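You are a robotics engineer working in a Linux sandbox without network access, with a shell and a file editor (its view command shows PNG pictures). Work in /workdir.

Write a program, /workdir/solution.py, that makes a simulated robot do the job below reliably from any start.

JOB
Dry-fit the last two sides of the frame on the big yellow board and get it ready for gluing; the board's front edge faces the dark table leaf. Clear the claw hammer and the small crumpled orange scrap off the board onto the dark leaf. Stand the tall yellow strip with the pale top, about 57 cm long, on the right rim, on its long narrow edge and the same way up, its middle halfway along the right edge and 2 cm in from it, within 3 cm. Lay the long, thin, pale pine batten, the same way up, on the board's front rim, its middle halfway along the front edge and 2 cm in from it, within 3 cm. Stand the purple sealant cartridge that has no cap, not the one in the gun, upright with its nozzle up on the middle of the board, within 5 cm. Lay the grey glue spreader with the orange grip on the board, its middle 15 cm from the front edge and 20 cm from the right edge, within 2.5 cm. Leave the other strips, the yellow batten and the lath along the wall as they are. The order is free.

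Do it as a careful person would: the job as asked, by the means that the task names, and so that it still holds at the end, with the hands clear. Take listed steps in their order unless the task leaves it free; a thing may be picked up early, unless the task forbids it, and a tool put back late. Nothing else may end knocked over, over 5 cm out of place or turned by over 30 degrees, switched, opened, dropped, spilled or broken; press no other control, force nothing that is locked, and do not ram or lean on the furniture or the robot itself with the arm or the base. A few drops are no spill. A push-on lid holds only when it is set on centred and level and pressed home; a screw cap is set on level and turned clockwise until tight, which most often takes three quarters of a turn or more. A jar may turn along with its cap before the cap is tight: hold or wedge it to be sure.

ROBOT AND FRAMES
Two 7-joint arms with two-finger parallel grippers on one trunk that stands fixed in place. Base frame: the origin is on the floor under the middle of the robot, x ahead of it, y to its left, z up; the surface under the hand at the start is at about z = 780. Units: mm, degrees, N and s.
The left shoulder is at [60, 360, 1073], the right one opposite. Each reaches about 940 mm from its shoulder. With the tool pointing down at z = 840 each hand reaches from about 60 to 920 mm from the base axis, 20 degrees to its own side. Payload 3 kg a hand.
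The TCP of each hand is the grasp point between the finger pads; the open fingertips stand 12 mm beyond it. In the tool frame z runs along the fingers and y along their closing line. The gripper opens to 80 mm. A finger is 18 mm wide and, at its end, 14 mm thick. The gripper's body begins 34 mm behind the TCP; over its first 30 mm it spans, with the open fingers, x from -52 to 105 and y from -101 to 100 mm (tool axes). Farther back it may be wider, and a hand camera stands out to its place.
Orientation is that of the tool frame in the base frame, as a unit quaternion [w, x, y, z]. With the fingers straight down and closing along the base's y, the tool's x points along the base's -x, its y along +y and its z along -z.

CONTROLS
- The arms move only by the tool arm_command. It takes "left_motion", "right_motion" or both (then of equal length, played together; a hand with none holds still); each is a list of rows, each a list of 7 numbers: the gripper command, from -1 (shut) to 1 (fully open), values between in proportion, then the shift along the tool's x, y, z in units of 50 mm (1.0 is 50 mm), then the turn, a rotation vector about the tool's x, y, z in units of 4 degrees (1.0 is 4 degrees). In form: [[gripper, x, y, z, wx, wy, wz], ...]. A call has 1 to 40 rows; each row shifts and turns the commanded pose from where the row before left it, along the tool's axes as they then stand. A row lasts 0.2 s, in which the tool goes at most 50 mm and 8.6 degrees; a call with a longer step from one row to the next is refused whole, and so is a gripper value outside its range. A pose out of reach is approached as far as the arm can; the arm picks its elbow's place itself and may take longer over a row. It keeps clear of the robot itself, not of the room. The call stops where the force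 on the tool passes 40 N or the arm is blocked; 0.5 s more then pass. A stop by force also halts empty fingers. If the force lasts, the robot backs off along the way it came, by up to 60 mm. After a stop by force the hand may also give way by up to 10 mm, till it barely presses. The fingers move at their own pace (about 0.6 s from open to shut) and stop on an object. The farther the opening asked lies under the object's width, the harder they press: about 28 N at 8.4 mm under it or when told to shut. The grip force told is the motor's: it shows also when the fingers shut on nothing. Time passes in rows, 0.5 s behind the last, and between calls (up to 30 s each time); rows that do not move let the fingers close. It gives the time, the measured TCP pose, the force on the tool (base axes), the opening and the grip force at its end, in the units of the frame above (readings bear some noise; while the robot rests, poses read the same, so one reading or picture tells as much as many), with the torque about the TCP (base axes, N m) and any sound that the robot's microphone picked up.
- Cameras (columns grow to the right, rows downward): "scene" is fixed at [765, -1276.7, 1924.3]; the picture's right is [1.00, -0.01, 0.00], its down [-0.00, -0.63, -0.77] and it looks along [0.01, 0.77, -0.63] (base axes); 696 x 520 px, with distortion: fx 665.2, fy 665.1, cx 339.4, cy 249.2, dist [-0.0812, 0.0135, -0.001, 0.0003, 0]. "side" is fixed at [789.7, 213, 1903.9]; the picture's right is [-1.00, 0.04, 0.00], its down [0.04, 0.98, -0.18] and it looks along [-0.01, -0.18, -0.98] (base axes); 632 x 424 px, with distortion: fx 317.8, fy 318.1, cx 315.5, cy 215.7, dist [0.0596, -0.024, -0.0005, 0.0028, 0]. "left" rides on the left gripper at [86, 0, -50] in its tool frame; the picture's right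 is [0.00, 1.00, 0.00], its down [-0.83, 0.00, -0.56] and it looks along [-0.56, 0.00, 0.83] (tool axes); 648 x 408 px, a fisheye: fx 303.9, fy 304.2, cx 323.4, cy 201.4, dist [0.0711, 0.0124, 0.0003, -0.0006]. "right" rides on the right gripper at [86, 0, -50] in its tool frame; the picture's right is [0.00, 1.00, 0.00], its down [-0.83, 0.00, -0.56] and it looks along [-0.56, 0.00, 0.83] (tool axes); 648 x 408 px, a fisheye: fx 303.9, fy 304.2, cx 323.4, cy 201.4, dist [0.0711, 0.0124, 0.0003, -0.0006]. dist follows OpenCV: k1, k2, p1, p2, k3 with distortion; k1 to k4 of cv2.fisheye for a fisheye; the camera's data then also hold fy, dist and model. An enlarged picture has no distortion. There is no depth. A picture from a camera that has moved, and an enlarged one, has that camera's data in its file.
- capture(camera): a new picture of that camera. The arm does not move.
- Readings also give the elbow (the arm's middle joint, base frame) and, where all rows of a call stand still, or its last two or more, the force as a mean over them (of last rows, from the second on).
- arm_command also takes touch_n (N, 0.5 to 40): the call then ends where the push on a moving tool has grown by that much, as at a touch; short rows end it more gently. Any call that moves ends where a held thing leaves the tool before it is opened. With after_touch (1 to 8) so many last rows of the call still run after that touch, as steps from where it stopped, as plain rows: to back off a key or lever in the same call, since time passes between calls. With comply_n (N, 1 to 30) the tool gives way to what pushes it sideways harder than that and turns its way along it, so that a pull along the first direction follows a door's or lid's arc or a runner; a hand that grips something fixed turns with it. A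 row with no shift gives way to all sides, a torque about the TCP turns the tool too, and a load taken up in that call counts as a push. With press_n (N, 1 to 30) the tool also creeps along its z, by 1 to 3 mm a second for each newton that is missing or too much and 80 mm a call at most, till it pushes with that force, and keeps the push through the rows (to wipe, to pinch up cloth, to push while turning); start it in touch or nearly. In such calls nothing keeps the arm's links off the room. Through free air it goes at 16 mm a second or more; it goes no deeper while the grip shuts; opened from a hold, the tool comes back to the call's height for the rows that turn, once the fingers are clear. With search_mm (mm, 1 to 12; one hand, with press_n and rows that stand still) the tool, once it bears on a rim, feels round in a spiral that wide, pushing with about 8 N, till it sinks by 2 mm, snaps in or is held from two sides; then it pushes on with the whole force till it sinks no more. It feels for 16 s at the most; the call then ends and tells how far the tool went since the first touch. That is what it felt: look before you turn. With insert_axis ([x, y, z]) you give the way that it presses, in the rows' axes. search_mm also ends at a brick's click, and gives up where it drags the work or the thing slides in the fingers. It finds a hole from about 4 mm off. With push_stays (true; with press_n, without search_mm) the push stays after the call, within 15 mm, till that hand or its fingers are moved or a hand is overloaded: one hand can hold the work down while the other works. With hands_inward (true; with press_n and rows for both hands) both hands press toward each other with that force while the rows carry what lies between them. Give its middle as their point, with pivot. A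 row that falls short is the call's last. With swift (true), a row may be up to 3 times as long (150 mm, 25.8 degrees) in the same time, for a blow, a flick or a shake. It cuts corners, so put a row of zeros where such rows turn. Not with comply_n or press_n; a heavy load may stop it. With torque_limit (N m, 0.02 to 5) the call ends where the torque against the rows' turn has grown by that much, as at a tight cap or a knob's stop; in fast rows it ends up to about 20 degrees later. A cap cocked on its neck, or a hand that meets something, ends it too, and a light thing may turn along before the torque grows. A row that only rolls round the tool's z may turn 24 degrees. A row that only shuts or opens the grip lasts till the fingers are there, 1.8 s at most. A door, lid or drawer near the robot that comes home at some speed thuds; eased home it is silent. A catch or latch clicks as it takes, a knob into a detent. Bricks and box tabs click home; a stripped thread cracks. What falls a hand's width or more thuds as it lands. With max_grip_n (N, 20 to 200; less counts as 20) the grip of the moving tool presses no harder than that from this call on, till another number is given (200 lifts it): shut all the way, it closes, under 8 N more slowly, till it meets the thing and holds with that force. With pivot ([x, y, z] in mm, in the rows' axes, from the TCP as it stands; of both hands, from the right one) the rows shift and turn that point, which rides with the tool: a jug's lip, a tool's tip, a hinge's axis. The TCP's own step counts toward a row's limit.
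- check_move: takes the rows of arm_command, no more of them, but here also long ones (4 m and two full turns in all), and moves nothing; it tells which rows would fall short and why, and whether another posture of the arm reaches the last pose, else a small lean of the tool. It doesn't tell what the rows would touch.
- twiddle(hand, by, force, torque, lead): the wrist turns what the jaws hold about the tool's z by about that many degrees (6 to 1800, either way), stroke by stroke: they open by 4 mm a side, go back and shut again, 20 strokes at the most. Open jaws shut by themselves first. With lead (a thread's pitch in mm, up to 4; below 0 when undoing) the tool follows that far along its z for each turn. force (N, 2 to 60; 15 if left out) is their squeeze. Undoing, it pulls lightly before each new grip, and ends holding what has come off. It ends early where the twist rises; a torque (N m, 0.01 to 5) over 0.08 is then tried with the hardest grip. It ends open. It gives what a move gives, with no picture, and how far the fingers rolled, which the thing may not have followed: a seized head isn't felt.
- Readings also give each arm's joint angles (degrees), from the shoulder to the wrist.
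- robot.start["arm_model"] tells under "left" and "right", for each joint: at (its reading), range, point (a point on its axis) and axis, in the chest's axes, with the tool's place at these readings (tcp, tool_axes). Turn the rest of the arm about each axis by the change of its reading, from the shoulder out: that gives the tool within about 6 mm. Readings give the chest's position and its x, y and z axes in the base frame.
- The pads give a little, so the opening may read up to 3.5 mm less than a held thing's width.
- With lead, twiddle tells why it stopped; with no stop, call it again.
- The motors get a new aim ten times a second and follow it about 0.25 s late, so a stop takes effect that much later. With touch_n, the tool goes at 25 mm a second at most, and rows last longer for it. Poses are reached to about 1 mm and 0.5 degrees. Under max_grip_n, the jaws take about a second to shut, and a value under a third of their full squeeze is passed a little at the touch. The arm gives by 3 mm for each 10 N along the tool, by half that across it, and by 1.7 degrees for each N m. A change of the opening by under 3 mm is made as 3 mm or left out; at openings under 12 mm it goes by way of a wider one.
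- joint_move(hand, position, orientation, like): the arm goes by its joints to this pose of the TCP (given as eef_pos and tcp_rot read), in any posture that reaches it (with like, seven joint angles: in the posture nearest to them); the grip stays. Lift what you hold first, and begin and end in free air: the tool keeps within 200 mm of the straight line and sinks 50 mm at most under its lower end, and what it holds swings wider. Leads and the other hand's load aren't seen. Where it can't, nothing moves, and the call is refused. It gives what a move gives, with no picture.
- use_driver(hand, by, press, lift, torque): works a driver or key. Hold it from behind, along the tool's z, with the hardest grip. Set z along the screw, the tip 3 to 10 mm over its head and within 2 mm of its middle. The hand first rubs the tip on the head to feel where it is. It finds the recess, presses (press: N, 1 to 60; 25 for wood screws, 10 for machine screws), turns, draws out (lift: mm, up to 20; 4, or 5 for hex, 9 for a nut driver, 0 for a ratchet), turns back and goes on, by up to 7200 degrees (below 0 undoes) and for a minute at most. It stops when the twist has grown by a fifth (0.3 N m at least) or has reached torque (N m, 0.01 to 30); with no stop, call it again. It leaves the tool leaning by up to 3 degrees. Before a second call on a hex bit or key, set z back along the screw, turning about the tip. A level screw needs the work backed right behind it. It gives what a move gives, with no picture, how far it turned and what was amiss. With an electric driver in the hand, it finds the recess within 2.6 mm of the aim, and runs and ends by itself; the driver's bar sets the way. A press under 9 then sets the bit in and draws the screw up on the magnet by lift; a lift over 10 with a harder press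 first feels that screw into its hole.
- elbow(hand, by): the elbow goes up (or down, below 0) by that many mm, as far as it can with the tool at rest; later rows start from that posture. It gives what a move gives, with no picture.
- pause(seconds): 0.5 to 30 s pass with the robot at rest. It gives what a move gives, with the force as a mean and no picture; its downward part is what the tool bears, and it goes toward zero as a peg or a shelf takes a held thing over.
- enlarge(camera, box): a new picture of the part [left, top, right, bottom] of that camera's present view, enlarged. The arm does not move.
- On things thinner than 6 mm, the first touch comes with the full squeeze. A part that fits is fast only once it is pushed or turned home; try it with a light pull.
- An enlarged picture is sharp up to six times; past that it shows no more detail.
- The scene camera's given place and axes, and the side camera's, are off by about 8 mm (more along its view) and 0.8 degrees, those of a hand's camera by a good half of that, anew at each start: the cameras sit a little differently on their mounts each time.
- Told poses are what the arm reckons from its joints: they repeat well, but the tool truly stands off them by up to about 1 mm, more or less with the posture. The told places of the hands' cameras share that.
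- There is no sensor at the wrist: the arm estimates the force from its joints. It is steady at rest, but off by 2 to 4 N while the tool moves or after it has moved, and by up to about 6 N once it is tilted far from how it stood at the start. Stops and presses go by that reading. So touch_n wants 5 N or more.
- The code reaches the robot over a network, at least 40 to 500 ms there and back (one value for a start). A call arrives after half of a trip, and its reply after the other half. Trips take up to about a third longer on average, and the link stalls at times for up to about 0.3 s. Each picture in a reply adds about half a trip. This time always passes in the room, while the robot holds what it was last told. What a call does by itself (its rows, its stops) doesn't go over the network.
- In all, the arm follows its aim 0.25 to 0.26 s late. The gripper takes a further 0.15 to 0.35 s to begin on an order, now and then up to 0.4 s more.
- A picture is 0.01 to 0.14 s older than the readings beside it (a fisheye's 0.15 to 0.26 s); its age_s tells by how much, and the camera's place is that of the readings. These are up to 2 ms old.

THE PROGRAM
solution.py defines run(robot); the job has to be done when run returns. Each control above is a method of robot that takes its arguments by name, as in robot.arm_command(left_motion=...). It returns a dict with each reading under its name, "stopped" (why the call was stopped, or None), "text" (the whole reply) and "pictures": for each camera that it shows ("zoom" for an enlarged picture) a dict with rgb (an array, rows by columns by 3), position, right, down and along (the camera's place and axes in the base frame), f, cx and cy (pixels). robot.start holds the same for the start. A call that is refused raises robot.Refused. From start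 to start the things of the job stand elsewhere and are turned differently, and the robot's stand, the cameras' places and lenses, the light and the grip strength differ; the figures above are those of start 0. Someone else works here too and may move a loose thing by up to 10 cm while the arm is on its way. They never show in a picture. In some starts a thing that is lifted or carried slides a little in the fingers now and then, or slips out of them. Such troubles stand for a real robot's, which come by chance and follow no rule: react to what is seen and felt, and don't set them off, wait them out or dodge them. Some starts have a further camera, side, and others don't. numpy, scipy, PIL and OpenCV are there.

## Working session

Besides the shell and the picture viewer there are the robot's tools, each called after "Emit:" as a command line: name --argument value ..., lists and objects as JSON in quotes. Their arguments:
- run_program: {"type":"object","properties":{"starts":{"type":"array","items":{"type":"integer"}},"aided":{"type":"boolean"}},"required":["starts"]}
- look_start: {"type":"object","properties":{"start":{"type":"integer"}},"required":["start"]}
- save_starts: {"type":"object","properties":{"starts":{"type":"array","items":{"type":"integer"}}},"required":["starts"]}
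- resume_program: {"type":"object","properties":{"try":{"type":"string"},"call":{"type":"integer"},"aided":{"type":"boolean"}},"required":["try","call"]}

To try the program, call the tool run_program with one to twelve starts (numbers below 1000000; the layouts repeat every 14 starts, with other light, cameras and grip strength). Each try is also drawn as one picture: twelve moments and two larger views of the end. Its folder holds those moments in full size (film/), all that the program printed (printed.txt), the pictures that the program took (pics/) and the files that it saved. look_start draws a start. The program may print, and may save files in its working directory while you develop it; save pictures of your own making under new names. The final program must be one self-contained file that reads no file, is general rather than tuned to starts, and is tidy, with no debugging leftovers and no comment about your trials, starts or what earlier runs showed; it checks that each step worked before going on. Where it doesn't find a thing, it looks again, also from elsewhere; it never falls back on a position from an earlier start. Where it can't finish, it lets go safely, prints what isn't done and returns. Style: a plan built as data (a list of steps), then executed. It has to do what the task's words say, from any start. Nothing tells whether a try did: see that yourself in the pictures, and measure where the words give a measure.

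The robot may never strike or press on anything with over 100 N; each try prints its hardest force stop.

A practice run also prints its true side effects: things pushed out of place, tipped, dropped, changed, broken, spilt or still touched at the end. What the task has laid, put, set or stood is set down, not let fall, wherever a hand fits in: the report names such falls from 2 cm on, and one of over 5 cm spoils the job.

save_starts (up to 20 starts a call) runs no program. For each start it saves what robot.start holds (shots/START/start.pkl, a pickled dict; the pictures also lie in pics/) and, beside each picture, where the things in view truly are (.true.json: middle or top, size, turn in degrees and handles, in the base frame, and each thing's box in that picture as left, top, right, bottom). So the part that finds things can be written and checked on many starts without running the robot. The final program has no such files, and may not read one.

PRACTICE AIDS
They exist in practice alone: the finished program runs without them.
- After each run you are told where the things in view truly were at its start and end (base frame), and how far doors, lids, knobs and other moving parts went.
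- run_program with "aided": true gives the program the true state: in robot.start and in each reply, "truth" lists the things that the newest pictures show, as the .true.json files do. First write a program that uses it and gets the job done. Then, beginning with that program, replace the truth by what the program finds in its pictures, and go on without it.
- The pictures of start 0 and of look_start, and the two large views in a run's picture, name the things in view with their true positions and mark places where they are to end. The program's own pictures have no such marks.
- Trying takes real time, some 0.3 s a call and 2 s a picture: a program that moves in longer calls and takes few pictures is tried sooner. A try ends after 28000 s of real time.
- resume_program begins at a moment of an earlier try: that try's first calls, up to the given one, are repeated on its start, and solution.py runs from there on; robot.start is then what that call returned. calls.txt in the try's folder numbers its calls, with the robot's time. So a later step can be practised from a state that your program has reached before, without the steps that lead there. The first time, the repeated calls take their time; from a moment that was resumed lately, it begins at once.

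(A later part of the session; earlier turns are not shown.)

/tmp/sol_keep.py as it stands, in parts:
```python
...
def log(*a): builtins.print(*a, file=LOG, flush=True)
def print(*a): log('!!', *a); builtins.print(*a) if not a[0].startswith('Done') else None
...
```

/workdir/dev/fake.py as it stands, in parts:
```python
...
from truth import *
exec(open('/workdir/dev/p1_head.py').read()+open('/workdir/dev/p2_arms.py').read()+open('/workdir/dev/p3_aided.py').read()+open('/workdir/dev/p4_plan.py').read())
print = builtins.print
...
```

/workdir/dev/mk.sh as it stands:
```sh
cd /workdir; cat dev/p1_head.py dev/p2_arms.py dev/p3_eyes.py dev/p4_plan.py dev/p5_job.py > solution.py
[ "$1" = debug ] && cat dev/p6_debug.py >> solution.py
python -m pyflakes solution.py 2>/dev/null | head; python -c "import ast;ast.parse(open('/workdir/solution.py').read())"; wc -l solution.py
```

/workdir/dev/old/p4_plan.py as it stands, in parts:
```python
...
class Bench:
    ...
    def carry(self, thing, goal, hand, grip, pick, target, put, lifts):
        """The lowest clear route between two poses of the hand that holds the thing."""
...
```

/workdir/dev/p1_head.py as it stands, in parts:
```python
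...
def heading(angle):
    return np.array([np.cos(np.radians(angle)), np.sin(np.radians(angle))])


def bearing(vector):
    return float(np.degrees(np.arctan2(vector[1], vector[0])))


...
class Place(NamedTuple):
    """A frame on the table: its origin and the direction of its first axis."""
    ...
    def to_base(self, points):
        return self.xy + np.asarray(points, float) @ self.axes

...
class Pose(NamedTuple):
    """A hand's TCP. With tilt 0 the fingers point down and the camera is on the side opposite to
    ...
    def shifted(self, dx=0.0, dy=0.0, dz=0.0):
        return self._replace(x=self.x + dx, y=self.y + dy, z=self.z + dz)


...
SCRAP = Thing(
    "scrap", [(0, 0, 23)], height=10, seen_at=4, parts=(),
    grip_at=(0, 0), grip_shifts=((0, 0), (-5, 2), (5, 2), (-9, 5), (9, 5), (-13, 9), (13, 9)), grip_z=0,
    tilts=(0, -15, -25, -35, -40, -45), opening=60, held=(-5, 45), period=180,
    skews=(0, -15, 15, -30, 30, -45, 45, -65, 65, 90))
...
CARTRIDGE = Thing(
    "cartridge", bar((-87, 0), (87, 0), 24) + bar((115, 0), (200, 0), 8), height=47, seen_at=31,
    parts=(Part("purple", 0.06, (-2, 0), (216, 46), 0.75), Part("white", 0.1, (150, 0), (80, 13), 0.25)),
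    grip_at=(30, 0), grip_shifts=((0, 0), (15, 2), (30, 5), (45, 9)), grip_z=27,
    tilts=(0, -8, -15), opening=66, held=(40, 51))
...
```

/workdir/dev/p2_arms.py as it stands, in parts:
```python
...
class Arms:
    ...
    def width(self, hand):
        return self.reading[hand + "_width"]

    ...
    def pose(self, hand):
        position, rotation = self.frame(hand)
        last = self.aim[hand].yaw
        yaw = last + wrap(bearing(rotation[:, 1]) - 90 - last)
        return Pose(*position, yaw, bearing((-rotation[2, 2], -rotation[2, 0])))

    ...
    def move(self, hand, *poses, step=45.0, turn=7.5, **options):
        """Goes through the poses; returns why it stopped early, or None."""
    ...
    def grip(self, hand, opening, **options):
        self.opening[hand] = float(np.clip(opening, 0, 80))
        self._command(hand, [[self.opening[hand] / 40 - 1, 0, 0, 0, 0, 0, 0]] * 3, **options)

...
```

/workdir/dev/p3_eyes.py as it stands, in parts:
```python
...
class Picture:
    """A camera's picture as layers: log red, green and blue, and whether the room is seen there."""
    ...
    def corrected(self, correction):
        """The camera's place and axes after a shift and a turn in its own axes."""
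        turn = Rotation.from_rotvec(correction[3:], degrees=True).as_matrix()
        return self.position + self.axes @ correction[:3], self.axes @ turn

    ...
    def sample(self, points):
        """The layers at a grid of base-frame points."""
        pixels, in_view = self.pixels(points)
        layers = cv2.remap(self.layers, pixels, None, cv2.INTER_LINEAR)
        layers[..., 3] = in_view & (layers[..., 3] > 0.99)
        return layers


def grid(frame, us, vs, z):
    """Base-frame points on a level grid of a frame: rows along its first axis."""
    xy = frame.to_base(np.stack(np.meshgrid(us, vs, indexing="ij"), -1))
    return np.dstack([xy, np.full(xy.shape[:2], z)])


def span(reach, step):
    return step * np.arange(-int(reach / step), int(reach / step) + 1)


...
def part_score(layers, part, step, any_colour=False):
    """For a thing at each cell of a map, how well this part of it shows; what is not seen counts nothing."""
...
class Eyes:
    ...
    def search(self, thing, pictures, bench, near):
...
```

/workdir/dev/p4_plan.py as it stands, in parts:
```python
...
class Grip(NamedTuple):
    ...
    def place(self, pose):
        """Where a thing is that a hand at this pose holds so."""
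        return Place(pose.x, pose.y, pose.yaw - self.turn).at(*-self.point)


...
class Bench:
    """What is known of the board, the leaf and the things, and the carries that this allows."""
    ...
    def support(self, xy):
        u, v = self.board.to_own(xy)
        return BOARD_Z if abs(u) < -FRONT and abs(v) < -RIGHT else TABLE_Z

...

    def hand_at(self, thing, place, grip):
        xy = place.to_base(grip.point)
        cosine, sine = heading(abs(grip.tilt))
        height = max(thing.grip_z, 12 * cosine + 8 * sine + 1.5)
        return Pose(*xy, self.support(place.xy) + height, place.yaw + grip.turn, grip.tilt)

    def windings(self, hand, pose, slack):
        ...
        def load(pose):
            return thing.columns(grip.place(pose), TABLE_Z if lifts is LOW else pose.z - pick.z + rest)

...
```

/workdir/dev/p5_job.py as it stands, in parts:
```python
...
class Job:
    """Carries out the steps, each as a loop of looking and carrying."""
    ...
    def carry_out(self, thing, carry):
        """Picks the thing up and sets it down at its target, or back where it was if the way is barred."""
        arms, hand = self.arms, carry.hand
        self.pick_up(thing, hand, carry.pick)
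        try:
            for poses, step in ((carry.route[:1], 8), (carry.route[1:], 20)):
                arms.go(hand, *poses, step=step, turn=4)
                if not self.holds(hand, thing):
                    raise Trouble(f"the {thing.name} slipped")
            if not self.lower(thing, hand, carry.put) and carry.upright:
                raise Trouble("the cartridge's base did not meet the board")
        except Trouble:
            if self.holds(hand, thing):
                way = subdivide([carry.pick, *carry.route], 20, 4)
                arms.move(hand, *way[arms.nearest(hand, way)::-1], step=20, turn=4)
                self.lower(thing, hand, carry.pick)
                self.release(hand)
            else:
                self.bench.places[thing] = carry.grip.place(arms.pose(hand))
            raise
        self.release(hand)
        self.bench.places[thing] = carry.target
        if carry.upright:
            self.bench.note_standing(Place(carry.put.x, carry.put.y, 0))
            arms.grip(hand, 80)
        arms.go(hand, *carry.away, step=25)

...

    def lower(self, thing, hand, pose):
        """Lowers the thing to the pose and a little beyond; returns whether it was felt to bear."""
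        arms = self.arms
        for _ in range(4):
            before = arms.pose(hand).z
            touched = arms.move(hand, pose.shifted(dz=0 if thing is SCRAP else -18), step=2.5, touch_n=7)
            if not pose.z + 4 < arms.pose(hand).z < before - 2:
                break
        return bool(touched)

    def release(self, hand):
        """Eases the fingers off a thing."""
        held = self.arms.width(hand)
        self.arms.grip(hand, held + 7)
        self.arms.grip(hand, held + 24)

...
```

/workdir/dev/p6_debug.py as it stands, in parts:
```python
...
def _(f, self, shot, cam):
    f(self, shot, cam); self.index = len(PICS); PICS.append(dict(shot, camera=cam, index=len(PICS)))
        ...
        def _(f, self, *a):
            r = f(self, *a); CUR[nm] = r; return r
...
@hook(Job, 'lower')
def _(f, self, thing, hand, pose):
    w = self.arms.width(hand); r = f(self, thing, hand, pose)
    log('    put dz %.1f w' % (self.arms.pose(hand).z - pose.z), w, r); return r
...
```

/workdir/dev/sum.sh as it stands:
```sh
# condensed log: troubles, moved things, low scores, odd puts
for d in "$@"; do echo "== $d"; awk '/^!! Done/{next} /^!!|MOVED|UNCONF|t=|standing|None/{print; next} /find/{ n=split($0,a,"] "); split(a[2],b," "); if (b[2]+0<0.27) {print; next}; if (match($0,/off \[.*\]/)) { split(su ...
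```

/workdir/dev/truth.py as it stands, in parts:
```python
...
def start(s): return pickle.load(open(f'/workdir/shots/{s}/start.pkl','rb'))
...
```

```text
truly, at the end (base frame, mm): claw hammer middle [461.0, 423.0, 794.0], turned 90.0 degrees; dark table leaf top [429.0, 300.0, 780.0], turned -90.0 degrees; creased film scrap middle [431.0, 688.0, 786.0], its own corners [[433.0, 673.0, 780.0], [438.0, 677.0, 780.0], [429.0, 703.0, 780.0], [425.0, 700.0, 780.0]], 16% lying open; yellow frame strip middle [870.0, -116.0, 804.0], turned 0.0 degrees; right rim strip on the yellow board top [872.0, -118.0, 784.0], turned -90.0 degrees; thin pine batten middle [634.0, 260.0, 791.0], turned -90.0 degrees; front rim on the yellow board top [633.0, 260.0, 784.0], turned -90.0 degrees; sealant cartridge middle [875.0, 259.0, 941.0], turned 23.0 degrees; yellow board top [873.0, 260.0, 784.0], turned -90.0 degrees; plastic glue spreader middle [759.0, 58.0, 791.0], turned 29.0 degrees; gun trigger middle [551.0, -650.0, 800.0], turned to -0.0 degrees (shut 0.0, open 26.0); caulking gun middle [567.0, -568.0, 802.0], turned 90.0 degrees; gun push rod middle [617.0, -700.0, 809.0], slid to 0.0 (shut -40.0, open 150.0); gun release tab middle [632.0, -708.0, 811.0], turned to -0.0 degrees (shut 0.0, open 18.0); loaded sealant cartridge middle [617.0, -476.0, 808.0], turned -180.0 degrees; short chipboard strip middle [703.0, 673.0, 808.0], turned 180.0 degrees
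truly, parts that move: gun trigger turns from 0 (shut) to 26 (open) degrees: -0 at the start, -0 to -0 on the way, -0 at the end; gun push rod slides from -40 (shut) to 150 (open) mm: 0 at the start, 0 to 0 on the way, 0 at the end; gun release tab turns from 0 (shut) to 18 (open) degrees: -0 at the start, -0 to -0 on the way, -0 at the end; desk stand drawer slides from 0 (shut) to 100 (open) mm: 0 at the start, 0 to 0 on the way, 0 at the end; left clip handle turns from 0 (shut) to 142 (open) degrees: 0 at the start, 0 to 0 on the way, 0 at the end; right clip handle turns from 0 (shut) to 142 (open) degrees: 0 at the start, 0 to 0 on the way, 0 at the end; first started nail slides from 0 (shut) to 21 (open) mm: 0 at the start, 0 to 0 on the way, 0 at the end; cartridge piston slides from 0 (shut) to 107 (open) mm: 0 at the start, 0 to 0 on the way, 0 at the end

start 148: the program ran to its end; ended at 628 s after 216 calls; force stops 0; side effects: none; picture: runs/022_start148/film.png
truly, at the start (base frame, mm): claw hammer middle [733.0, 117.0, 798.0], turned -129.0 degrees; dark table leaf top [379.0, 250.0, 780.0], turned -90.0 degrees; creased film scrap middle [895.0, 210.0, 789.0], its own corners [[875.0, 223.0, 784.0], [889.0, 187.0, 784.0], [915.0, 197.0, 784.0], [902.0, 233.0, 784.0]], 82% lying open; yellow frame strip middle [849.0, 258.0, 810.0], turned 176.0 degrees; right rim strip on the yellow board top [822.0, -168.0, 784.0], turned -90.0 degrees; thin pine batten middle [859.0, -3.0, 797.0], turned -157.0 degrees; front rim on the yellow board top [583.0, 210.0, 784.0], turned -90.0 degrees; sealant cartridge middle [805.0, -223.0, 803.0], turned -94.0 degrees; yellow board top [823.0, 210.0, 784.0], turned -90.0 degrees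; plastic glue spreader middle [476.0, -154.0, 787.0], turned 95.0 degrees; red nozzle cap middle [566.0, -374.0, 808.0], turned -180.0 degrees; yellow board middle [823.0, 210.0, 782.0], turned -90.0 degrees; washer middle [825.0, -335.0, 827.0], turned -90.0 degrees; washer middle [849.0, -305.0, 827.0], turned -90.0 degrees; loaded sealant cartridge middle [567.0, -526.0, 808.0], turned -180.0 degrees; nut middle [835.0, -380.0, 830.0], turned -70.0 degrees
truly, at the end (base frame, mm): claw hammer middle [373.0, 421.0, 794.0], turned -90.0 degrees; dark table leaf top [379.0, 250.0, 780.0], turned -90.0 degrees; creased film scrap middle [379.0, 692.0, 786.0], its own corners [[377.0, 677.0, 780.0], [385.0, 679.0, 781.0], [382.0, 706.0, 780.0], [374.0, 705.0, 780.0]], 22% lying open; yellow frame strip middle [819.0, -165.0, 804.0], turned 0.0 degrees; right rim strip on the yellow board top [822.0, -168.0, 784.0], turned -90.0 degrees; thin pine batten middle [581.0, 215.0, 791.0], turned -90.0 degrees; front rim on the yellow board top [583.0, 210.0, 784.0], turned -90.0 degrees; sealant cartridge middle [823.0, 212.0, 942.0], turned 50.0 degrees; yellow board top [823.0, 210.0, 784.0], turned -90.0 degrees; plastic glue spreader middle [713.0, 7.0, 791.0], turned 120.0 degrees; gun trigger middle [501.0, -700.0, 800.0], turned to -0.0 degrees (shut 0.0, open 26.0); caulking gun middle [517.0, -618.0, 802.0], turned 90.0 degrees; loaded sealant cartridge middle [567.0, -526.0, 808.0], turned -180.0 degrees; gun push rod middle [567.0, -750.0, 809.0], slid to 0.0 (shut -40.0, open 150.0); gun release tab middle [582.0, -758.0, 811.0], turned to -0.0 degrees (shut 0.0, open 18.0); short chipboard strip middle [653.0, 623.0, 808.0], turned 180.0 degrees
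truly, parts that move: gun trigger turns from 0 (shut) to 26 (open) degrees: -0 at the start, -0 to -0 on the way, -0 at the end; gun push rod slides from -40 (shut) to 150 (open) mm: 0 at the start, 0 to 0 on the way, 0 at the end; gun release tab turns from 0 (shut) to 18 (open) degrees: -0 at the start, -0 to -0 on the way, -0 at the end; desk stand drawer slides from 0 (shut) to 100 (open) mm: 0 at the start, 0 to 0 on the way, 0 at the end; left clip handle turns from 0 (shut) to 142 (open) degrees: 0 at the start, 0 to 0 on the way, 0 at the end; right clip handle turns from 0 (shut) to 142 (open) degrees: 0 at the start, 0 to 0 on the way, 0 at the end

start 149: the program ran to its end; ended at 617 s after 215 calls; force stops 0; side effects: none; picture: runs/022_start149/film.png
truly, at the start (base frame, mm): claw hammer middle [683.0, 117.0, 798.0], turned -129.0 degrees; dark table leaf top [329.0, 250.0, 780.0], turned -90.0 degrees; creased film scrap middle [845.0, 210.0, 789.0], its own corners [[825.0, 223.0, 784.0], [839.0, 187.0, 784.0], [865.0, 197.0, 784.0], [852.0, 233.0, 784.0]], 82% lying open; yellow frame strip middle [799.0, 258.0, 810.0], turned 176.0 degrees; right rim strip on the yellow board top [772.0, -168.0, 784.0], turned -90.0 degrees; thin pine batten middle [809.0, -3.0, 797.0], turned -157.0 degrees; front rim on the yellow board top [533.0, 210.0, 784.0], turned -90.0 degrees; sealant cartridge middle [755.0, -223.0, 803.0], turned -94.0 degrees; yellow board top [773.0, 210.0, 784.0], turned -90.0 degrees; plastic glue spreader middle [454.0, -281.0, 787.0], turned -67.0 degrees; red nozzle cap middle [516.0, -374.0, 808.0], turned -180.0 degrees; washer middle [775.0, -335.0, 827.0], turned -90.0 degrees; washer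 middle [799.0, -305.0, 827.0], turned -90.0 degrees; nut middle [785.0, -380.0, 830.0], turned -70.0 degrees; desk stand drawer middle [800.0, -352.0, 798.0], slid to 0.0 (shut 0.0, open 100.0); wing nut middle [818.0, -396.0, 836.0], turned -30.0 degrees
truly, at the end (base frame, mm): claw hammer middle [328.0, 424.0, 794.0], turned -91.0 degrees; dark table leaf top [329.0, 250.0, 780.0], turned -90.0 degrees; creased film scrap middle [335.0, 688.0, 786.0], its own corners [[338.0, 673.0, 780.0], [343.0, 678.0, 780.0], [329.0, 702.0, 780.0], [327.0, 698.0, 780.0]], 17% lying open; yellow frame strip middle [767.0, -166.0, 804.0], turned 0.0 degrees; right rim strip on the yellow board top [772.0, -168.0, 784.0], turned -90.0 degrees; thin pine batten middle [534.0, 210.0, 791.0], turned -90.0 degrees; front rim on the yellow board top [533.0, 211.0, 784.0], turned -90.0 degrees; sealant cartridge middle [773.0, 208.0, 941.0], turned 48.0 degrees; yellow board top [772.0, 211.0, 784.0], turned -90.0 degrees; plastic glue spreader middle [665.0, 10.0, 791.0], turned 0.0 degrees; gun trigger middle [451.0, -700.0, 800.0], turned to -0.0 degrees (shut 0.0, open 26.0); caulking gun middle [467.0, -618.0, 802.0], turned 90.0 degrees; loaded sealant cartridge middle [517.0, -526.0, 808.0], turned -180.0 degrees; gun push rod middle [517.0, -750.0, 809.0], slid to 0.0 (shut -40.0, open 150.0); gun release tab middle [532.0, -758.0, 811.0], turned to -0.0 degrees (shut 0.0, open 18.0); short chipboard strip middle [603.0, 623.0, 808.0], turned 180.0 degrees
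truly, parts that move: desk stand drawer slides from 0 (shut) to 100 (open) mm: 0 at the start, 0 to 0 on the way, 0 at the end; gun trigger turns from 0 (shut) to 26 (open) degrees: -0 at the start, -0 to -0 on the way, -0 at the end; gun push rod slides from -40 (shut) to 150 (open) mm: 0 at the start, 0 to 0 on the way, 0 at the end; gun release tab turns from 0 (shut) to 18 (open) degrees: -0 at the start, -0 to -0 on the way, -0 at the end; left clip handle turns from 0 (shut) to 142 (open) degrees: 0 at the start, 0 to 0 on the way, 0 at the end; right clip handle turns from 0 (shut) to 142 (open) degrees: 0 at the start, 0 to 0 on the way, 0 at the end; third started nail slides from 0 (shut) to 21 (open) mm: 0 at the start, 0 to 0 on the way, 0 at the end; first started nail slides from 0 (shut) to 21 (open) mm: 0 at the start, 0 to 0 on the way, 0 at the end

start 150: the program ran to its end; ended at 570 s after 211 calls; force stops 1, the hardest at 40 N; side effects: none; picture: runs/022_start150/film.png
truly, at the start (base frame, mm): claw hammer middle [683.0, 67.0, 798.0], turned -129.0 degrees; dark table leaf top [329.0, 200.0, 780.0], turned -90.0 degrees; creased film scrap middle [845.0, 160.0, 789.0], its own corners [[825.0, 173.0, 784.0], [838.0, 137.0, 784.0], [865.0, 147.0, 784.0], [852.0, 183.0, 784.0]], 82% lying open; yellow frame strip middle [799.0, 208.0, 810.0], turned 176.0 degrees; right rim strip on the yellow board top [772.0, -218.0, 784.0], turned -90.0 degrees; thin pine batten middle [809.0, -53.0, 797.0], turned -157.0 degrees; front rim on the yellow board top [533.0, 160.0, 784.0], turned -90.0 degrees; sealant cartridge middle [755.0, -273.0, 803.0], turned -94.0 degrees; yellow board top [773.0, 160.0, 784.0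], turned -90.0 degrees; plastic glue spreader middle [429.0, -102.0, 787.0], turned -81.0 degrees; red nozzle cap middle [516.0, -424.0, 808.0], turned -180.0 degrees; yellow board middle [773.0, 160.0, 782.0], turned -90.0 degrees; washer middle [775.0, -385.0, 827.0], turned -90.0 degrees; washer middle [799.0, -355.0, 827.0], turned -90.0 degrees
truly, at the end (base frame, mm): claw hammer middle [300.0, 420.0, 794.0], turned -90.0 degrees; dark table leaf top [329.0, 200.0, 780.0], turned -90.0 degrees; creased film scrap middle [331.0, 689.0, 786.0], its own corners [[346.0, 684.0, 780.0], [343.0, 692.0, 781.0], [316.0, 693.0, 780.0], [319.0, 687.0, 780.0]], 17% lying open; yellow frame strip middle [771.0, -216.0, 804.0], turned 0.0 degrees; right rim strip on the yellow board top [772.0, -218.0, 784.0], turned -90.0 degrees; thin pine batten middle [534.0, 159.0, 791.0], turned -90.0 degrees; front rim on the yellow board top [533.0, 160.0, 784.0], turned -90.0 degrees; sealant cartridge middle [776.0, 157.0, 942.0], turned 45.0 degrees; yellow board top [773.0, 160.0, 784.0], turned -90.0 degrees; plastic glue spreader middle [662.0, -40.0, 791.0], turned -90.0 degrees; caulking gun middle [467.0, -668.0, 802.0], turned 90.0 degrees; gun trigger middle [451.0, -750.0, 800.0], turned to -0.0 degrees (shut 0.0, open 26.0); loaded sealant cartridge middle [517.0, -576.0, 808.0], turned -180.0 degrees; gun push rod middle [517.0, -800.0, 809.0], slid to 0.0 (shut -40.0, open 150.0); gun release tab middle [532.0, -808.0, 811.0], turned to -0.0 degrees (shut 0.0, open 18.0); short chipboard strip middle [603.0, 573.0, 808.0], turned 180.0 degrees
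truly, parts that move: gun trigger turns from 0 (shut) to 26 (open) degrees: -0 at the start, -0 to -0 on the way, -0 at the end; gun push rod slides from -40 (shut) to 150 (open) mm: 0 at the start, 0 to 0 on the way, 0 at the end; gun release tab turns from 0 (shut) to 18 (open) degrees: -0 at the start, -0 to -0 on the way, -0 at the end; desk stand drawer slides from 0 (shut) to 100 (open) mm: 0 at the start, 0 to 0 on the way, 0 at the end; left clip handle turns from 0 (shut) to 142 (open) degrees: 0 at the start, 0 to 0 on the way, 0 at the end; right clip handle turns from 0 (shut) to 142 (open) degrees: 0 at the start, 0 to 0 on the way, 0 at the end; second started nail slides from 0 (shut) to 21 (open) mm: 0 at the start, 0 to 0 on the way, 0 at the end; first started nail slides from 0 (shut) to 21 (open) mm: 0 at the start, 0 to 0 on the way, 0 at the end

start 152: the program ran to its end; ended at 627 s after 215 calls; force stops 0; side effects: none; picture: runs/022_start152/film.png
truly, at the start (base frame, mm): claw hammer middle [733.0, 167.0, 798.0], turned -129.0 degrees; dark table leaf top [379.0, 300.0, 780.0], turned -90.0 degrees; creased film scrap middle [895.0, 260.0, 789.0], its own corners [[875.0, 273.0, 784.0], [889.0, 237.0, 784.0], [915.0, 247.0, 784.0], [902.0, 283.0, 784.0]], 82% lying open; yellow frame strip middle [849.0, 308.0, 810.0], turned 176.0 degrees; right rim strip on the yellow board top [822.0, -118.0, 784.0], turned -90.0 degrees; thin pine batten middle [859.0, 47.0, 797.0], turned -157.0 degrees; front rim on the yellow board top [583.0, 260.0, 784.0], turned -90.0 degrees; sealant cartridge middle [805.0, -173.0, 803.0], turned -94.0 degrees; yellow board top [823.0, 260.0, 784.0], turned -90.0 degrees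; plastic glue spreader middle [440.0, -22.0, 787.0], turned 176.0 degrees; red nozzle cap middle [566.0, -324.0, 808.0], turned -180.0 degrees; yellow board middle [823.0, 260.0, 782.0], turned -90.0 degrees; washer middle [825.0, -285.0, 827.0], turned -90.0 degrees; washer middle [849.0, -255.0, 827.0], turned -90.0 degrees; nut middle [835.0, -330.0, 830.0], turned -70.0 degrees
truly, at the end (base frame, mm): claw hammer middle [385.0, 423.0, 794.0], turned 89.0 degrees; dark table leaf top [379.0, 300.0, 780.0], turned -90.0 degrees; creased film scrap middle [381.0, 692.0, 786.0], its own corners [[378.0, 677.0, 780.0], [385.0, 679.0, 780.0], [383.0, 707.0, 780.0], [376.0, 705.0, 781.0]], 18% lying open; yellow frame strip middle [826.0, -116.0, 804.0], turned 0.0 degrees; right rim strip on the yellow board top [822.0, -118.0, 784.0], turned -90.0 degrees; thin pine batten middle [583.0, 261.0, 791.0], turned -90.0 degrees; front rim on the yellow board top [583.0, 260.0, 784.0], turned -90.0 degrees; sealant cartridge middle [824.0, 260.0, 941.0], turned 53.0 degrees; yellow board top [823.0, 260.0, 784.0], turned -90.0 degrees; plastic glue spreader middle [716.0, 60.0, 791.0], turned 180.0 degrees; gun trigger middle [501.0, -650.0, 800.0], turned to -0.0 degrees (shut 0.0, open 26.0); caulking gun middle [517.0, -568.0, 802.0], turned 90.0 degrees; gun push rod middle [567.0, -700.0, 809.0], slid to 0.0 (shut -40.0, open 150.0); gun release tab middle [582.0, -708.0, 811.0], turned to -0.0 degrees (shut 0.0, open 18.0); loaded sealant cartridge middle [567.0, -476.0, 808.0], turned -180.0 degrees; short chipboard strip middle [653.0, 673.0, 808.0], turned 180.0 degrees
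truly, parts that move: gun trigger turns from 0 (shut) to 26 (open) degrees: -0 at the start, -0 to -0 on the way, -0 at the end; gun push rod slides from -40 (shut) to 150 (open) mm: 0 at the start, 0 to 0 on the way, 0 at the end; gun release tab turns from 0 (shut) to 18 (open) degrees: -0 at the start, -0 to -0 on the way, -0 at the end; desk stand drawer slides from 0 (shut) to 100 (open) mm: 0 at the start, 0 to 0 on the way, 0 at the end; left clip handle turns from 0 (shut) to 142 (open) degrees: 0 at the start, 0 to 0 on the way, 0 at the end; right clip handle turns from 0 (shut) to 142 (open) degrees: 0 at the start, 0 to 0 on the way, 0 at the end; cartridge piston slides from 0 (shut) to 107 (open) mm: 0 at the start, 0 to 0 on the way, 0 at the end

start 153: the program ran to its end; ended at 547 s after 215 calls; force stops 0; side effects: none; picture: runs/022_start153/film.png
truly, at the start (base frame, mm): claw hammer middle [733.0, 67.0, 798.0], turned -129.0 degrees; dark table leaf top [379.0, 200.0, 780.0], turned -90.0 degrees; creased film scrap middle [895.0, 160.0, 789.0], its own corners [[875.0, 173.0, 784.0], [888.0, 137.0, 784.0], [915.0, 147.0, 784.0], [902.0, 183.0, 784.0]], 82% lying open; yellow frame strip middle [849.0, 208.0, 810.0], turned 176.0 degrees; right rim strip on the yellow board top [822.0, -218.0, 784.0], turned -90.0 degrees; thin pine batten middle [859.0, -53.0, 797.0], turned -157.0 degrees; front rim on the yellow board top [583.0, 161.0, 784.0], turned -90.0 degrees; sealant cartridge middle [805.0, -273.0, 803.0], turned -94.0 degrees; yellow board top [822.0, 161.0, 784.0], turned -90.0 degrees; plastic glue spreader middle [441.0, -204.0, 787.0], turned 49.0 degrees; red nozzle cap middle [566.0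, -424.0, 808.0], turned -180.0 degrees; washer middle [825.0, -385.0, 827.0], turned -90.0 degrees; washer middle [849.0, -355.0, 827.0], turned -90.0 degrees; nut middle [835.0, -430.0, 830.0], turned -70.0 degrees; desk stand drawer middle [850.0, -402.0, 798.0], slid to 0.0 (shut 0.0, open 100.0); wing nut middle [868.0, -446.0, 836.0], turned -30.0 degrees
truly, at the end (base frame, mm): claw hammer middle [373.0, 419.0, 794.0], turned -90.0 degrees; dark table leaf top [379.0, 200.0, 780.0], turned -90.0 degrees; creased film scrap middle [402.0, 691.0, 786.0], its own corners [[400.0, 676.0, 780.0], [406.0, 678.0, 780.0], [405.0, 706.0, 780.0], [397.0, 704.0, 780.0]], 21% lying open; yellow frame strip middle [817.0, -215.0, 804.0], turned 0.0 degrees; right rim strip on the yellow board top [822.0, -218.0, 784.0], turned -90.0 degrees; thin pine batten middle [581.0, 165.0, 791.0], turned -90.0 degrees; front rim on the yellow board top [583.0, 161.0, 784.0], turned -90.0 degrees; sealant cartridge middle [823.0, 161.0, 942.0], turned 46.0 degrees; yellow board top [822.0, 161.0, 784.0], turned -90.0 degrees; plastic glue spreader middle [709.0, -44.0, 791.0], turned 61.0 degrees; gun trigger middle [501.0, -750.0, 800.0], turned to -0.0 degrees (shut 0.0, open 26.0); caulking gun middle [517.0, -668.0, 802.0], turned 90.0 degrees; loaded sealant cartridge middle [567.0, -575.0, 808.0], turned -180.0 degrees; gun push rod middle [567.0, -800.0, 809.0], slid to 0.0 (shut -40.0, open 150.0); gun release tab middle [582.0, -807.0, 811.0], turned to -0.0 degrees (shut 0.0, open 18.0); short chipboard strip middle [653.0, 573.0, 808.0], turned 180.0 degrees
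truly, parts that move: desk stand drawer slides from 0 (shut) to 100 (open) mm: 0 at the start, 0 to 0 on the way, 0 at the end; gun trigger turns from 0 (shut) to 26 (open) degrees: -0 at the start, -0 to -0 on the way, -0 at the end; gun push rod slides from -40 (shut) to 150 (open) mm: 0 at the start, 0 to 0 on the way, 0 at the end; gun release tab turns from 0 (shut) to 18 (open) degrees: -0 at the start, -0 to -0 on the way, -0 at the end; left clip handle turns from 0 (shut) to 142 (open) degrees: 0 at the start, 0 to 0 on the way, 0 at the end; right clip handle turns from 0 (shut) to 142 (open) degrees: 0 at the start, 0 to 0 on the way, 0 at the end
```

```bash
cd /workdir; sh dev/sum.sh 022_start140 022_start141 022_start142 022_start143 022_start144 022_start145 022_start147 022_start148 022_start149 022_start150 022_start152 022_start153 | grep -v twist | grep -v "standing.*True"
```

```text
== 022_start140
  find hammer [8] l 0.25 [-449, 201, -92.5] off [-1, -6, -2.5]
  still strip 15 0.26 [-36, 0, 0.0] MOVED
  still strip 17 0.26 [-35, -1, 0.0] MOVED
    put dz 10.0 w 14.1 True
    t=417 right [716, -37, 835, -60, -30] w 21.0 0.0 [-1.2, 1.6, 2.1] stopped in row 30 (right hand): the held thing left the tool; the commanded pose
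!! Trying again to lay the spreader on the board: the right hand did not arrive (stopped in row 30 (right hand): the held thing left the tool; the com
  find spreader [32] r 0.38 [-153, -224, -59.8] off [0, -30, 0.0]
  find hammer [45] l 0.25 [-456, 201, -89.6] off [0, -5, 3.5]
== 022_start141
  find scrap [19] l 0.57 [-442, 539, 73.6] off [8, -6, -46.4]
== 022_start142
== 022_start143
    put dz -7.5 w 12.9 True
    t=253 left [847, 213, 799, -151, -15] w 59.7 1.8 [-0.6, 0.6, -1.0] stopped in row 1 (left hand): the held thing left the tool; the commanded pose 
== 022_start144
!! Trying again to lay the spreader on the board: the fingers missed the spreader.
  find spreader [30] r 0.55 [-358, -420, 121.7] off [51, 11, -3.3]
== 022_start145
  find strip [25] l 0.20 [-97, -229, 44.3] off [3, -1, -0.7]
== 022_start147
  find cartridge [13] l 0.51 [-426, -157, -90.0] off [-3, 17, 0.0]
  find scrap [19] l 0.38 [-442, 428, -78.1] off [-2, 0, -18.1]
== 022_start148
  find hammer [8] l 0.33 [-459, 212, -90.1] off [-3, -16, -0.1]
    put dz -6.9 w 12.8 True
== 022_start149
  find scrap [31] l 0.23 [-438, 473, 111.6] off [4, 1, 2.3]
== 022_start150
    t=309 right [534, 120, 797, 90, 0] w 21.6 38.7 [0.4, 0.4, 0.7] stopped in row 1 (right hand): the force on the tool passed its limit at 40 N (the 
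    put dz 10.3 w 12.7 True
== 022_start152
== 022_start153
```

```bash
cd /workdir; grep -n -B8 -A8 "t=309" runs/022_start150/log.txt | cut -c1-260; echo; grep -n -B4 -A6 "t=253" runs/022_start143/log.txt | cut -c1-260; echo;  grep -n -B6 -A4 "put dz 10.0" runs/022_start140/log.txt | cut -c1-200; grep -n -B5 -A3 "put dz 10.3" runs/022_start150/log.txt | cut -c1-200
```

```text
40-    put dz -0.1 w 1.8 False
41-  find scrap [19] l 0.39 [-437, 529, -8.5] off [-6, 0, -8.5]
42-lay the batten on the front rim 274.3
43-  find batten [20] l 0.57 [36, -215, 22.6] off [4, 0, -0.2]
44-  still batten 21 0.36 [0, 1, 0.0] 
45-  carry 3.1 right [772, -68, 798, 23, 0] 2 10 [534, 121, 798, 90, 0]
46-    picked dz 0.8 w 14.6 23.9
47-    put dz -1.0 w 14.6 True
48:    t=309 right [534, 120, 797, 90, 0] w 21.6 38.7 [0.4, 0.4, 0.7] stopped in row 1 (right hand): the force on the tool passed its limit at 40 N (the readings are from after the stop); the commanded pose is now the measured one []
49-  find batten [22] l 0.62 [-239, 0, 90.2] off [0, -1, 0.2]
50-stand the strip on the right rim 327.5
51-  find strip [23] l 0.43 [28, 238, 149.8] off [0, 1, -0.2]
52-  still strip 24 0.16 [0, -2, 0.0] 
53-  carry 1.1 left [801, 401, 812, -30, 0] 2 10 [673, 20, 812, -90, 0]
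54-    picked dz 0.3 w 13.0 23.7
55-    put dz 10.3 w 12.7 True
56-  find strip [25] l 0.48 [-98, -137, 90.8] off [5, -2, 0.8]

35-clear the scrap onto the leaf 236.1
36-  find scrap [17] l 0.58 [69, 3, 28.7] off [-3, -2, 2.3]
37-  find scrap [18] l 0.60 [72, 3, -162.7] off [2, -2, -11.3]
38-  carry 3.0 left [847, 213, 799, -152, -15] 3 10 [334, 691, 795, -60, -15]
39:    t=253 left [847, 213, 799, -151, -15] w 59.7 1.8 [-0.6, 0.6, -1.0] stopped in row 1 (left hand): the held thing left the tool; the commanded pose is now the measured one []
40-    picked dz -0.5 w 1.8 33.9
41-    put dz -0.2 w 1.8 False
42-  find scrap [19] l 0.38 [-440, 478, -60.7] off [-2, -1, -0.7]
43-lay the batten on the front rim 274.1
44-    t=282 twist left [710, 83, 1066, 107, -39] [-109, -38, 112, 98, 79, 68, 85]
45-    t=283 twist left [720, 61, 1070, 113, -39] [-108, -40, 112, 97, 81, 64, 91]

43-  find scrap [21] l 0.43 [-416, 530, -90.2] off [1, -2, -0.2]
44-lay the batten on the front rim 261.4
45-  find batten [22] l 0.57 [35, -216, 22.4] off [2, 0, -0.4]
46-  still batten 23 0.31 [0, 2, 0.0] 
47-  carry 5.3 right [783, -84, 798, 22, 0] 2 10 [583, 81, 798, 90, 0]
48-    picked dz -0.7 w 14.5 36.8
49:    put dz 10.0 w 14.1 True
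50-  find batten [24] l 0.62 [-240, 9, 90.0] off [9, 0, 0.0]
51-stand the strip on the right rim 315.7
52-  find strip [25] l 0.42 [26, 240, 149.9] off [1, -1, -0.1]
53-  still strip 26 0.19 [-3, 0, 0.0] 
50-stand the strip on the right rim 327.5
51-  find strip [23] l 0.43 [28, 238, 149.8] off [0, 1, -0.2]
52-  still strip 24 0.16 [0, -2, 0.0] 
53-  carry 1.1 left [801, 401, 812, -30, 0] 2 10 [673, 20, 812, -90, 0]
54-    picked dz 0.3 w 13.0 23.7
55:    put dz 10.3 w 12.7 True
56-  find strip [25] l 0.48 [-98, -137, 90.8] off [5, -2, 0.8]
57-  still strip 26 0.38 [4, 0, 0.0] 
58-  carry 1.0 right [675, 24, 812, 91, 0] 2 10 [774, -215, 812, 0, 0]
```

```bash
cd /workdir; awk '$2>295 && $2<316' runs/022_start150/calls.txt; grep -h "passed its limit" runs/*/log.txt | cut -c1-140; grep -l "passed its limit" runs/*/log.txt; grep -B4 "passed its limit" runs/013_start102/log.txt | cut -c1-160
```

```text
108 296.2 s arm_command
109 298.2 s arm_command
110 299.4 s arm_command
111 303.9 s arm_command
112 306.2 s arm_command
113 307.7 s arm_command
114 308.8 s arm_command
115 310.3 s arm_command
    t=337 right [535, 121, 795, 90, 0] w 14.6 14.6 [0.2, 0.4, 1.3] stopped in row 1 (right hand): the force on the tool passed its limit at 
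    t=309 right [534, 120, 797, 90, 0] w 21.6 38.7 [0.4, 0.4, 0.7] stopped in row 1 (right hand): the force on the tool passed its limit at 
runs/013_start102/log.txt
runs/022_start150/log.txt
  find batten [27] l 0.57 [38, -217, 22.0] off [6, -3, -0.6]
  still batten 28 0.37 [17, 5, 0.5] 
  carry 3.3 right [772, -69, 798, 22, 0] 2 20 [535, 120, 798, 90, 0]
    picked dz 0.0 w 14.6 22.4
    t=337 right [535, 121, 795, 90, 0] w 14.6 14.6 [0.2, 0.4, 1.3] stopped in row 1 (right hand): the force on the tool passed its limit at 40 N (the readings a
```

```bash
cd /workdir; cat > solution.py <<'E'
def run(robot):
    def show(R): print(R['time_s'], R['right_eef_pos'], R['right_contact_force'], R['right_ft_torque'], R['right_width'], R['right_grip_force'], R['right_joint angles'], R['stopped'])
    show(dict(robot.start, stopped=robot.start.get('stopped')))
    show(robot.arm_command(right_motion=[[21.6/40-1,0,0,0,0,0,0]]*3))
    R=robot.arm_command(right_motion=[[38.6/40-1,0,0,0,0,0,0]]*3); show(R); print(R['text'][:300])
    for c in ('right','scene'): robot.capture(camera=c)
E
```

```text
(no output)
```

Emit:
resume_program --try "022_start150" --call 112

```text
start 150: the program ran to its end; ended at 310 s after 4 calls; force stops 1, the hardest at 40 N; side effects: board is still touched; picture: runs/023_start150/film.png
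truly, at the start (base frame, mm): claw hammer middle [683.0, 67.0, 798.0], turned -129.0 degrees; dark table leaf top [329.0, 200.0, 780.0], turned -90.0 degrees; creased film scrap middle [845.0, 160.0, 789.0], its own corners [[825.0, 173.0, 784.0], [838.0, 137.0, 784.0], [865.0, 147.0, 784.0], [852.0, 183.0, 784.0]], 82% lying open; yellow frame strip middle [799.0, 208.0, 810.0], turned 176.0 degrees; right rim strip on the yellow board top [772.0, -218.0, 784.0], turned -90.0 degrees; thin pine batten middle [809.0, -53.0, 797.0], turned -157.0 degrees; front rim on the yellow board top [533.0, 160.0, 784.0], turned -90.0 degrees; sealant cartridge middle [755.0, -273.0, 803.0], turned -94.0 degrees; yellow board top [773.0, 160.0, 784.0], turned -90.0 degrees; plastic glue spreader middle [429.0, -102.0, 787.0], turned -81.0 degrees; red nozzle cap middle [516.0, -424.0, 808.0], turned -180.0 degrees; yellow board middle [773.0, 160.0, 782.0], turned -90.0 degrees; washer middle [775.0, -385.0, 827.0], turned -90.0 degrees; washer middle [799.0, -355.0, 827.0], turned -90.0 degrees
truly, at the end (base frame, mm): claw hammer middle [300.0, 420.0, 794.0], turned -90.0 degrees; dark table leaf top [329.0, 200.0, 780.0], turned -90.0 degrees; creased film scrap middle [331.0, 689.0, 786.0], its own corners [[346.0, 684.0, 780.0], [343.0, 692.0, 781.0], [316.0, 693.0, 780.0], [319.0, 687.0, 780.0]], 17% lying open; yellow frame strip middle [801.0, 402.0, 804.0], turned 150.0 degrees; right rim strip on the yellow board top [772.0, -218.0, 784.0], turned -90.0 degrees; thin pine batten middle [534.0, 159.0, 791.0], turned -90.0 degrees; front rim on the yellow board top [533.0, 160.0, 784.0], turned -90.0 degrees; sealant cartridge middle [331.0, 41.0, 803.0],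 turned 0.0 degrees; yellow board top [773.0, 160.0, 784.0], turned -90.0 degrees; plastic glue spreader middle [429.0, -102.0, 787.0], turned -81.0 degrees; yellow board middle [773.0, 160.0, 782.0], turned -90.0 degrees; short chipboard strip middle [603.0, 573.0, 808.0], turned 180.0 degrees; blue pliers middle [681.0, 858.0, 809.0], turned -88.0 degrees; dark hardwood block middle [672.0, 854.0, 792.0], turned -89.0 degrees
truly, parts that move: gun trigger turns from 0 (shut) to 26 (open) degrees: -0 at the start, -0 to -0 on the way, -0 at the end; gun push rod slides from -40 (shut) to 150 (open) mm: 0 at the start, 0 to 0 on the way, 0 at the end; gun release tab turns from 0 (shut) to 18 (open) degrees: -0 at the start, -0 to -0 on the way, -0 at the end; desk stand drawer slides from 0 (shut) to 100 (open) mm: 0 at the start, 0 to 0 on the way, 0 at the end; right clip handle turns from 0 (shut) to 142 (open) degrees: 0 at the start, 0 to 0 on the way, 0 at the end
306.2 [533.8, 120.6, 796.8] [0.7, 0.6, 0.6] [-0.18, -0.1, 0.04] 14.6 24.0 [16.9, 50.0, 32.8, 94.9, -35.3, 45.8, -24.5] stopped in row 8 (right hand): the force on the tool changed by as much as was asked; the commanded pose now lies on the row's line, as far along as the tool got
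307.7 [533.7, 120.5, 796.8] [0.7, 0.1, 0.4] [0.01, -0.07, 0.0] 21.6 0.0 [16.9, 49.9, 32.8, 95.0, -35.3, 45.8, -24.5] None
308.8 [533.7, 120.4, 796.8] [0.4, 0.4, 0.7] [-0.01, -0.08, 0.02] 38.7 0.3 [16.9, 49.9, 32.8, 95.0, -35.3, 45.8, -24.5] stopped in row 1 (right hand): the force on the tool passed its limit at 40 N (the readings are from after the stop); the commanded pose is now the measured one
time_s: 308.8
left_eef_pos: [391.8, 651.1, 1060.4]
left_tcp_rot: [-0.001, 0.834, -0.552, -0.001]
left_contact_force: [-1.0, 1.4, 1.4]
left_mean force: [-0.92, 1.19, 1.3]
left_ft_torque: [-0.24, -0.34, 0.12]
left_width: 80.1
left_grip_force: 0.0
left_joint angles: [-58.0, -18.3, 16.0, 139.3, 5.6, 58.
```

```bash
cd /workdir; python - <<'E'
def sub(p, a, b):
    s=open(p).read(); assert s.count(a)==1,(p,a,s.count(a)); open(p,'w').write(s.replace(a,b))
sub('dev/p4_plan.py','''    def hand_at(self, thing, place, grip):
        xy = place.to_base(grip.point)
        cosine, sine = heading(abs(grip.tilt))
        height = max(thing.grip_z, 12 * cosine + 8 * sine + 1.5)
        return Pose(*xy, self.support(place.xy) + height, place.yaw + grip.turn, grip.tilt)
''','''    def lowest(self, xy, tilt):
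        """The height of a TCP whose fingertips are just clear of the board or the table."""
        cosine, sine = heading(abs(tilt))
        return self.support(xy) + 12 * cosine + 8 * sine + 1.5

    def hand_at(self, thing, place, grip):
        z = max(self.support(place.xy) + thing.grip_z, self.lowest(place.xy, grip.tilt))
        return Pose(*place.to_base(grip.point), z, place.yaw + grip.turn, grip.tilt)
''')
j='dev/p5_job.py'
sub(j,'''    def lower(self, thing, hand, pose):
        """Lowers the thing to the pose and a little beyond; returns whether it was felt to bear."""
        arms = self.arms
''','''    def lower(self, hand, pose):
        """Lowers the load to the pose and beyond, as far as the fingertips allow; returns whether it bears."""
        arms = self.arms
        beyond = pose._replace(z=max(pose.z - 18, self.bench.lowest(pose[:2], pose.tilt) + 1))
''')
sub(j,"arms.move(hand, pose.shifted(dz=0 if thing is SCRAP else -18), step=2.5, touch_n=7)","arms.move(hand, beyond, step=2.5, touch_n=7)")
sub(j,"self.lower(thing, hand, carry.put)","self.lower(hand, carry.put)")
sub(j,"self.lower(thing, hand, carry.pick)","self.lower(hand, carry.pick)")
sub('dev/p6_debug.py','''def _(f, self, thing, hand, pose):
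    w = self.arms.width(hand); r = f(self, thing, hand, pose)''','''def _(f, self, hand, pose):
    w = self.arms.width(hand); r = f(self, hand, pose)''')
E
cat > /tmp/probe.py <<'E'

def run(robot):
    job = Job(robot); arms = job.arms
    arms.aim['right'] = Pose(0,0,0,90,0); arms.opening['right'] = 0
    job.bench = Bench(arms, Place(773,160,0), -315)
    def show(): R = arms.reading; print(R['right_eef_pos'], R['right_contact_force'], R['right_width'], R.get('stopped'))
    show(); print(job.lower('right', Pose(534,121,798,90,0))); show()
    job.release('right'); show()
E
cat dev/p1_head.py dev/p2_arms.py dev/p3_eyes.py dev/p4_plan.py dev/p5_job.py /tmp/probe.py > solution.py
```

```text
(no output)
```

Emit:
resume_program --try "022_start150" --call 111

```text
start 150: the program ran to its end; ended at 309 s after 3 calls; force stops 0; side effects: none; picture: runs/024_start150/film.png
truly, at the start (base frame, mm): claw hammer middle [683.0, 67.0, 798.0], turned -129.0 degrees; dark table leaf top [329.0, 200.0, 780.0], turned -90.0 degrees; creased film scrap middle [845.0, 160.0, 789.0], its own corners [[825.0, 173.0, 784.0], [838.0, 137.0, 784.0], [865.0, 147.0, 784.0], [852.0, 183.0, 784.0]], 82% lying open; yellow frame strip middle [799.0, 208.0, 810.0], turned 176.0 degrees; right rim strip on the yellow board top [772.0, -218.0, 784.0], turned -90.0 degrees; thin pine batten middle [809.0, -53.0, 797.0], turned -157.0 degrees; front rim on the yellow board top [533.0, 160.0, 784.0], turned -90.0 degrees; sealant cartridge middle [755.0, -273.0, 803.0], turned -94.0 degrees; yellow board top [773.0, 160.0, 784.0], turned -90.0 degrees; plastic glue spreader middle [429.0, -102.0, 787.0], turned -81.0 degrees; red nozzle cap middle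 [516.0, -424.0, 808.0], turned -180.0 degrees; yellow board middle [773.0, 160.0, 782.0], turned -90.0 degrees; washer middle [775.0, -385.0, 827.0], turned -90.0 degrees; washer middle [799.0, -355.0, 827.0], turned -90.0 degrees
truly, at the end (base frame, mm): claw hammer middle [300.0, 420.0, 794.0], turned -90.0 degrees; dark table leaf top [329.0, 200.0, 780.0], turned -90.0 degrees; creased film scrap middle [331.0, 689.0, 786.0], its own corners [[346.0, 684.0, 780.0], [343.0, 692.0, 781.0], [316.0, 693.0, 780.0], [319.0, 687.0, 780.0]], 17% lying open; yellow frame strip middle [801.0, 402.0, 804.0], turned 150.0 degrees; right rim strip on the yellow board top [772.0, -218.0, 784.0], turned -90.0 degrees; thin pine batten middle [533.0, 159.0, 791.0], turned -90.0 degrees; front rim on the yellow board top [533.0, 160.0, 784.0], turned -90.0 degrees; sealant cartridge middle [331.0, 41.0, 803.0], turned 0.0 degrees; yellow board top [773.0, 160.0, 784.0], turned -90.0 degrees; plastic glue spreader middle [429.0, -102.0, 787.0], turned -81.0 degrees; yellow board middle [773.0, 160.0, 782.0], turned -90.0 degrees; short chipboard strip middle [603.0, 573.0, 808.0], turned 180.0 degrees; blue pliers middle [681.0, 858.0, 809.0], turned -88.0 degrees; dark hardwood block middle [672.0, 854.0, 792.0], turned -89.0 degrees
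truly, parts that move: gun trigger turns from 0 (shut) to 26 (open) degrees: -0 at the start, -0 to -0 on the way, -0 at the end; gun push rod slides from -40 (shut) to 150 (open) mm: 0 at the start, 0 to 0 on the way, 0 at the end; gun release tab turns from 0 (shut) to 18 (open) degrees: -0 at the start, -0 to -0 on the way, -0 at the end; desk stand drawer slides from 0 (shut) to 100 (open) mm: 0 at the start, 0 to 0 on the way, 0 at the end; right clip handle turns from 0 (shut) to 142 (open) degrees: 0 at the start, 0 to 0 on the way, 0 at the end
[534.4, 121.2, 807.2] [0.5, 0.5, -0.2] 14.6 None
False
[533.4, 120.3, 798.2] [0.4, 0.4, 0.4] 14.6 None
[533.5, 120.3, 798.4] [0.7, -0.1, 1.0] 38.5 None
```

```bash
cd /workdir; sh dev/mk.sh; cat > /tmp/st.py <<'E'
import sys, glob, pickle, re, collections
sys.path.insert(0,'/workdir'); import numpy as np, solution as S
sc=collections.defaultdict(list); out=[]
for d in sorted(glob.glob('/workdir/runs/019_*')+glob.glob('/workdir/runs/022_*')):
    L=open(d+'/log.txt').read(); P,C,cal=pickle.load(open(d+'/seen.pkl','rb'))
    for n,idx,s in re.findall(r'find (\w+) \[([\d, ]+)\] \w ([-\d.]+)',L): sc[n+('*' if ',' in idx else '')].append(float(s))
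    i=int(re.search(r'standing (\d+)',L).group(1)); x,y=map(float,re.findall(r'\[(\d+), (\d+), 9\d\d, -?\d+, \d+\]\n',L)[-1])
    p=S.Picture(P[i],P[i]['camera']); p.position,p.axes=p.corrected(cal[2][p.camera]); xy=np.array([x,y])
    facing=S.Place(*xy,S.bearing(xy-p.position[:2])); off=S.span(85,1)
    pts=np.vstack([S.grid(facing,[0],off,S.BOARD_Z+h) for h in 160+S.span(40,1)])
    s=S.part_score(p.sample(pts),S.CARTRIDGE.parts[0]._replace(size=(80,47)),1)[40]; s=np.where(abs(off)<35,s,-9)
    out.append((round(float(s.max()),2),int(off[s.argmax()])))
print(out)
for k,v in sorted(sc.items()): print(k,len(v),np.sort(v)[:5],np.median(v))
E
python /tmp/st.py
```

```text
1266 solution.py
[(0.27, 9), (0.25, 5), (0.27, 9), (0.27, -2), (0.24, -2), (0.23, -2), (0.23, 1), (0.25, 10), (0.24, 0), (0.23, 0), (0.26, -1), (0.25, 1), (0.22, 11), (0.27, -3), (0.26, -2), (0.21, 1), (0.24, -2), (0.23, 9)]
batten 72 [0.51 0.56 0.56 0.56 0.57] 0.62
batten* 18 [0.98 0.99 0.99 1.   1.02] 1.065
cartridge 72 [0.39 0.39 0.4  0.4  0.41] 0.485
cartridge* 18 [0.61 0.63 0.64 0.66 0.66] 0.685
hammer 76 [0.   0.09 0.11 0.12 0.23] 0.33
hammer* 19 [0.53 1.1  1.17 1.18 1.2 ] 1.22
scrap 90 [0.23 0.34 0.35 0.35 0.35] 0.46
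scrap* 18 [1.07 1.08 1.1  1.12 1.14] 1.16
spreader 105 [0.38 0.39 0.4  0.44 0.46] 0.53
spreader* 18 [1.15 1.23 1.31 1.35 1.37] 1.54
strip 131 [0.2  0.26 0.3  0.32 0.32] 0.43
strip* 18 [0.74 0.78 0.8  0.84 0.84] 0.87
```

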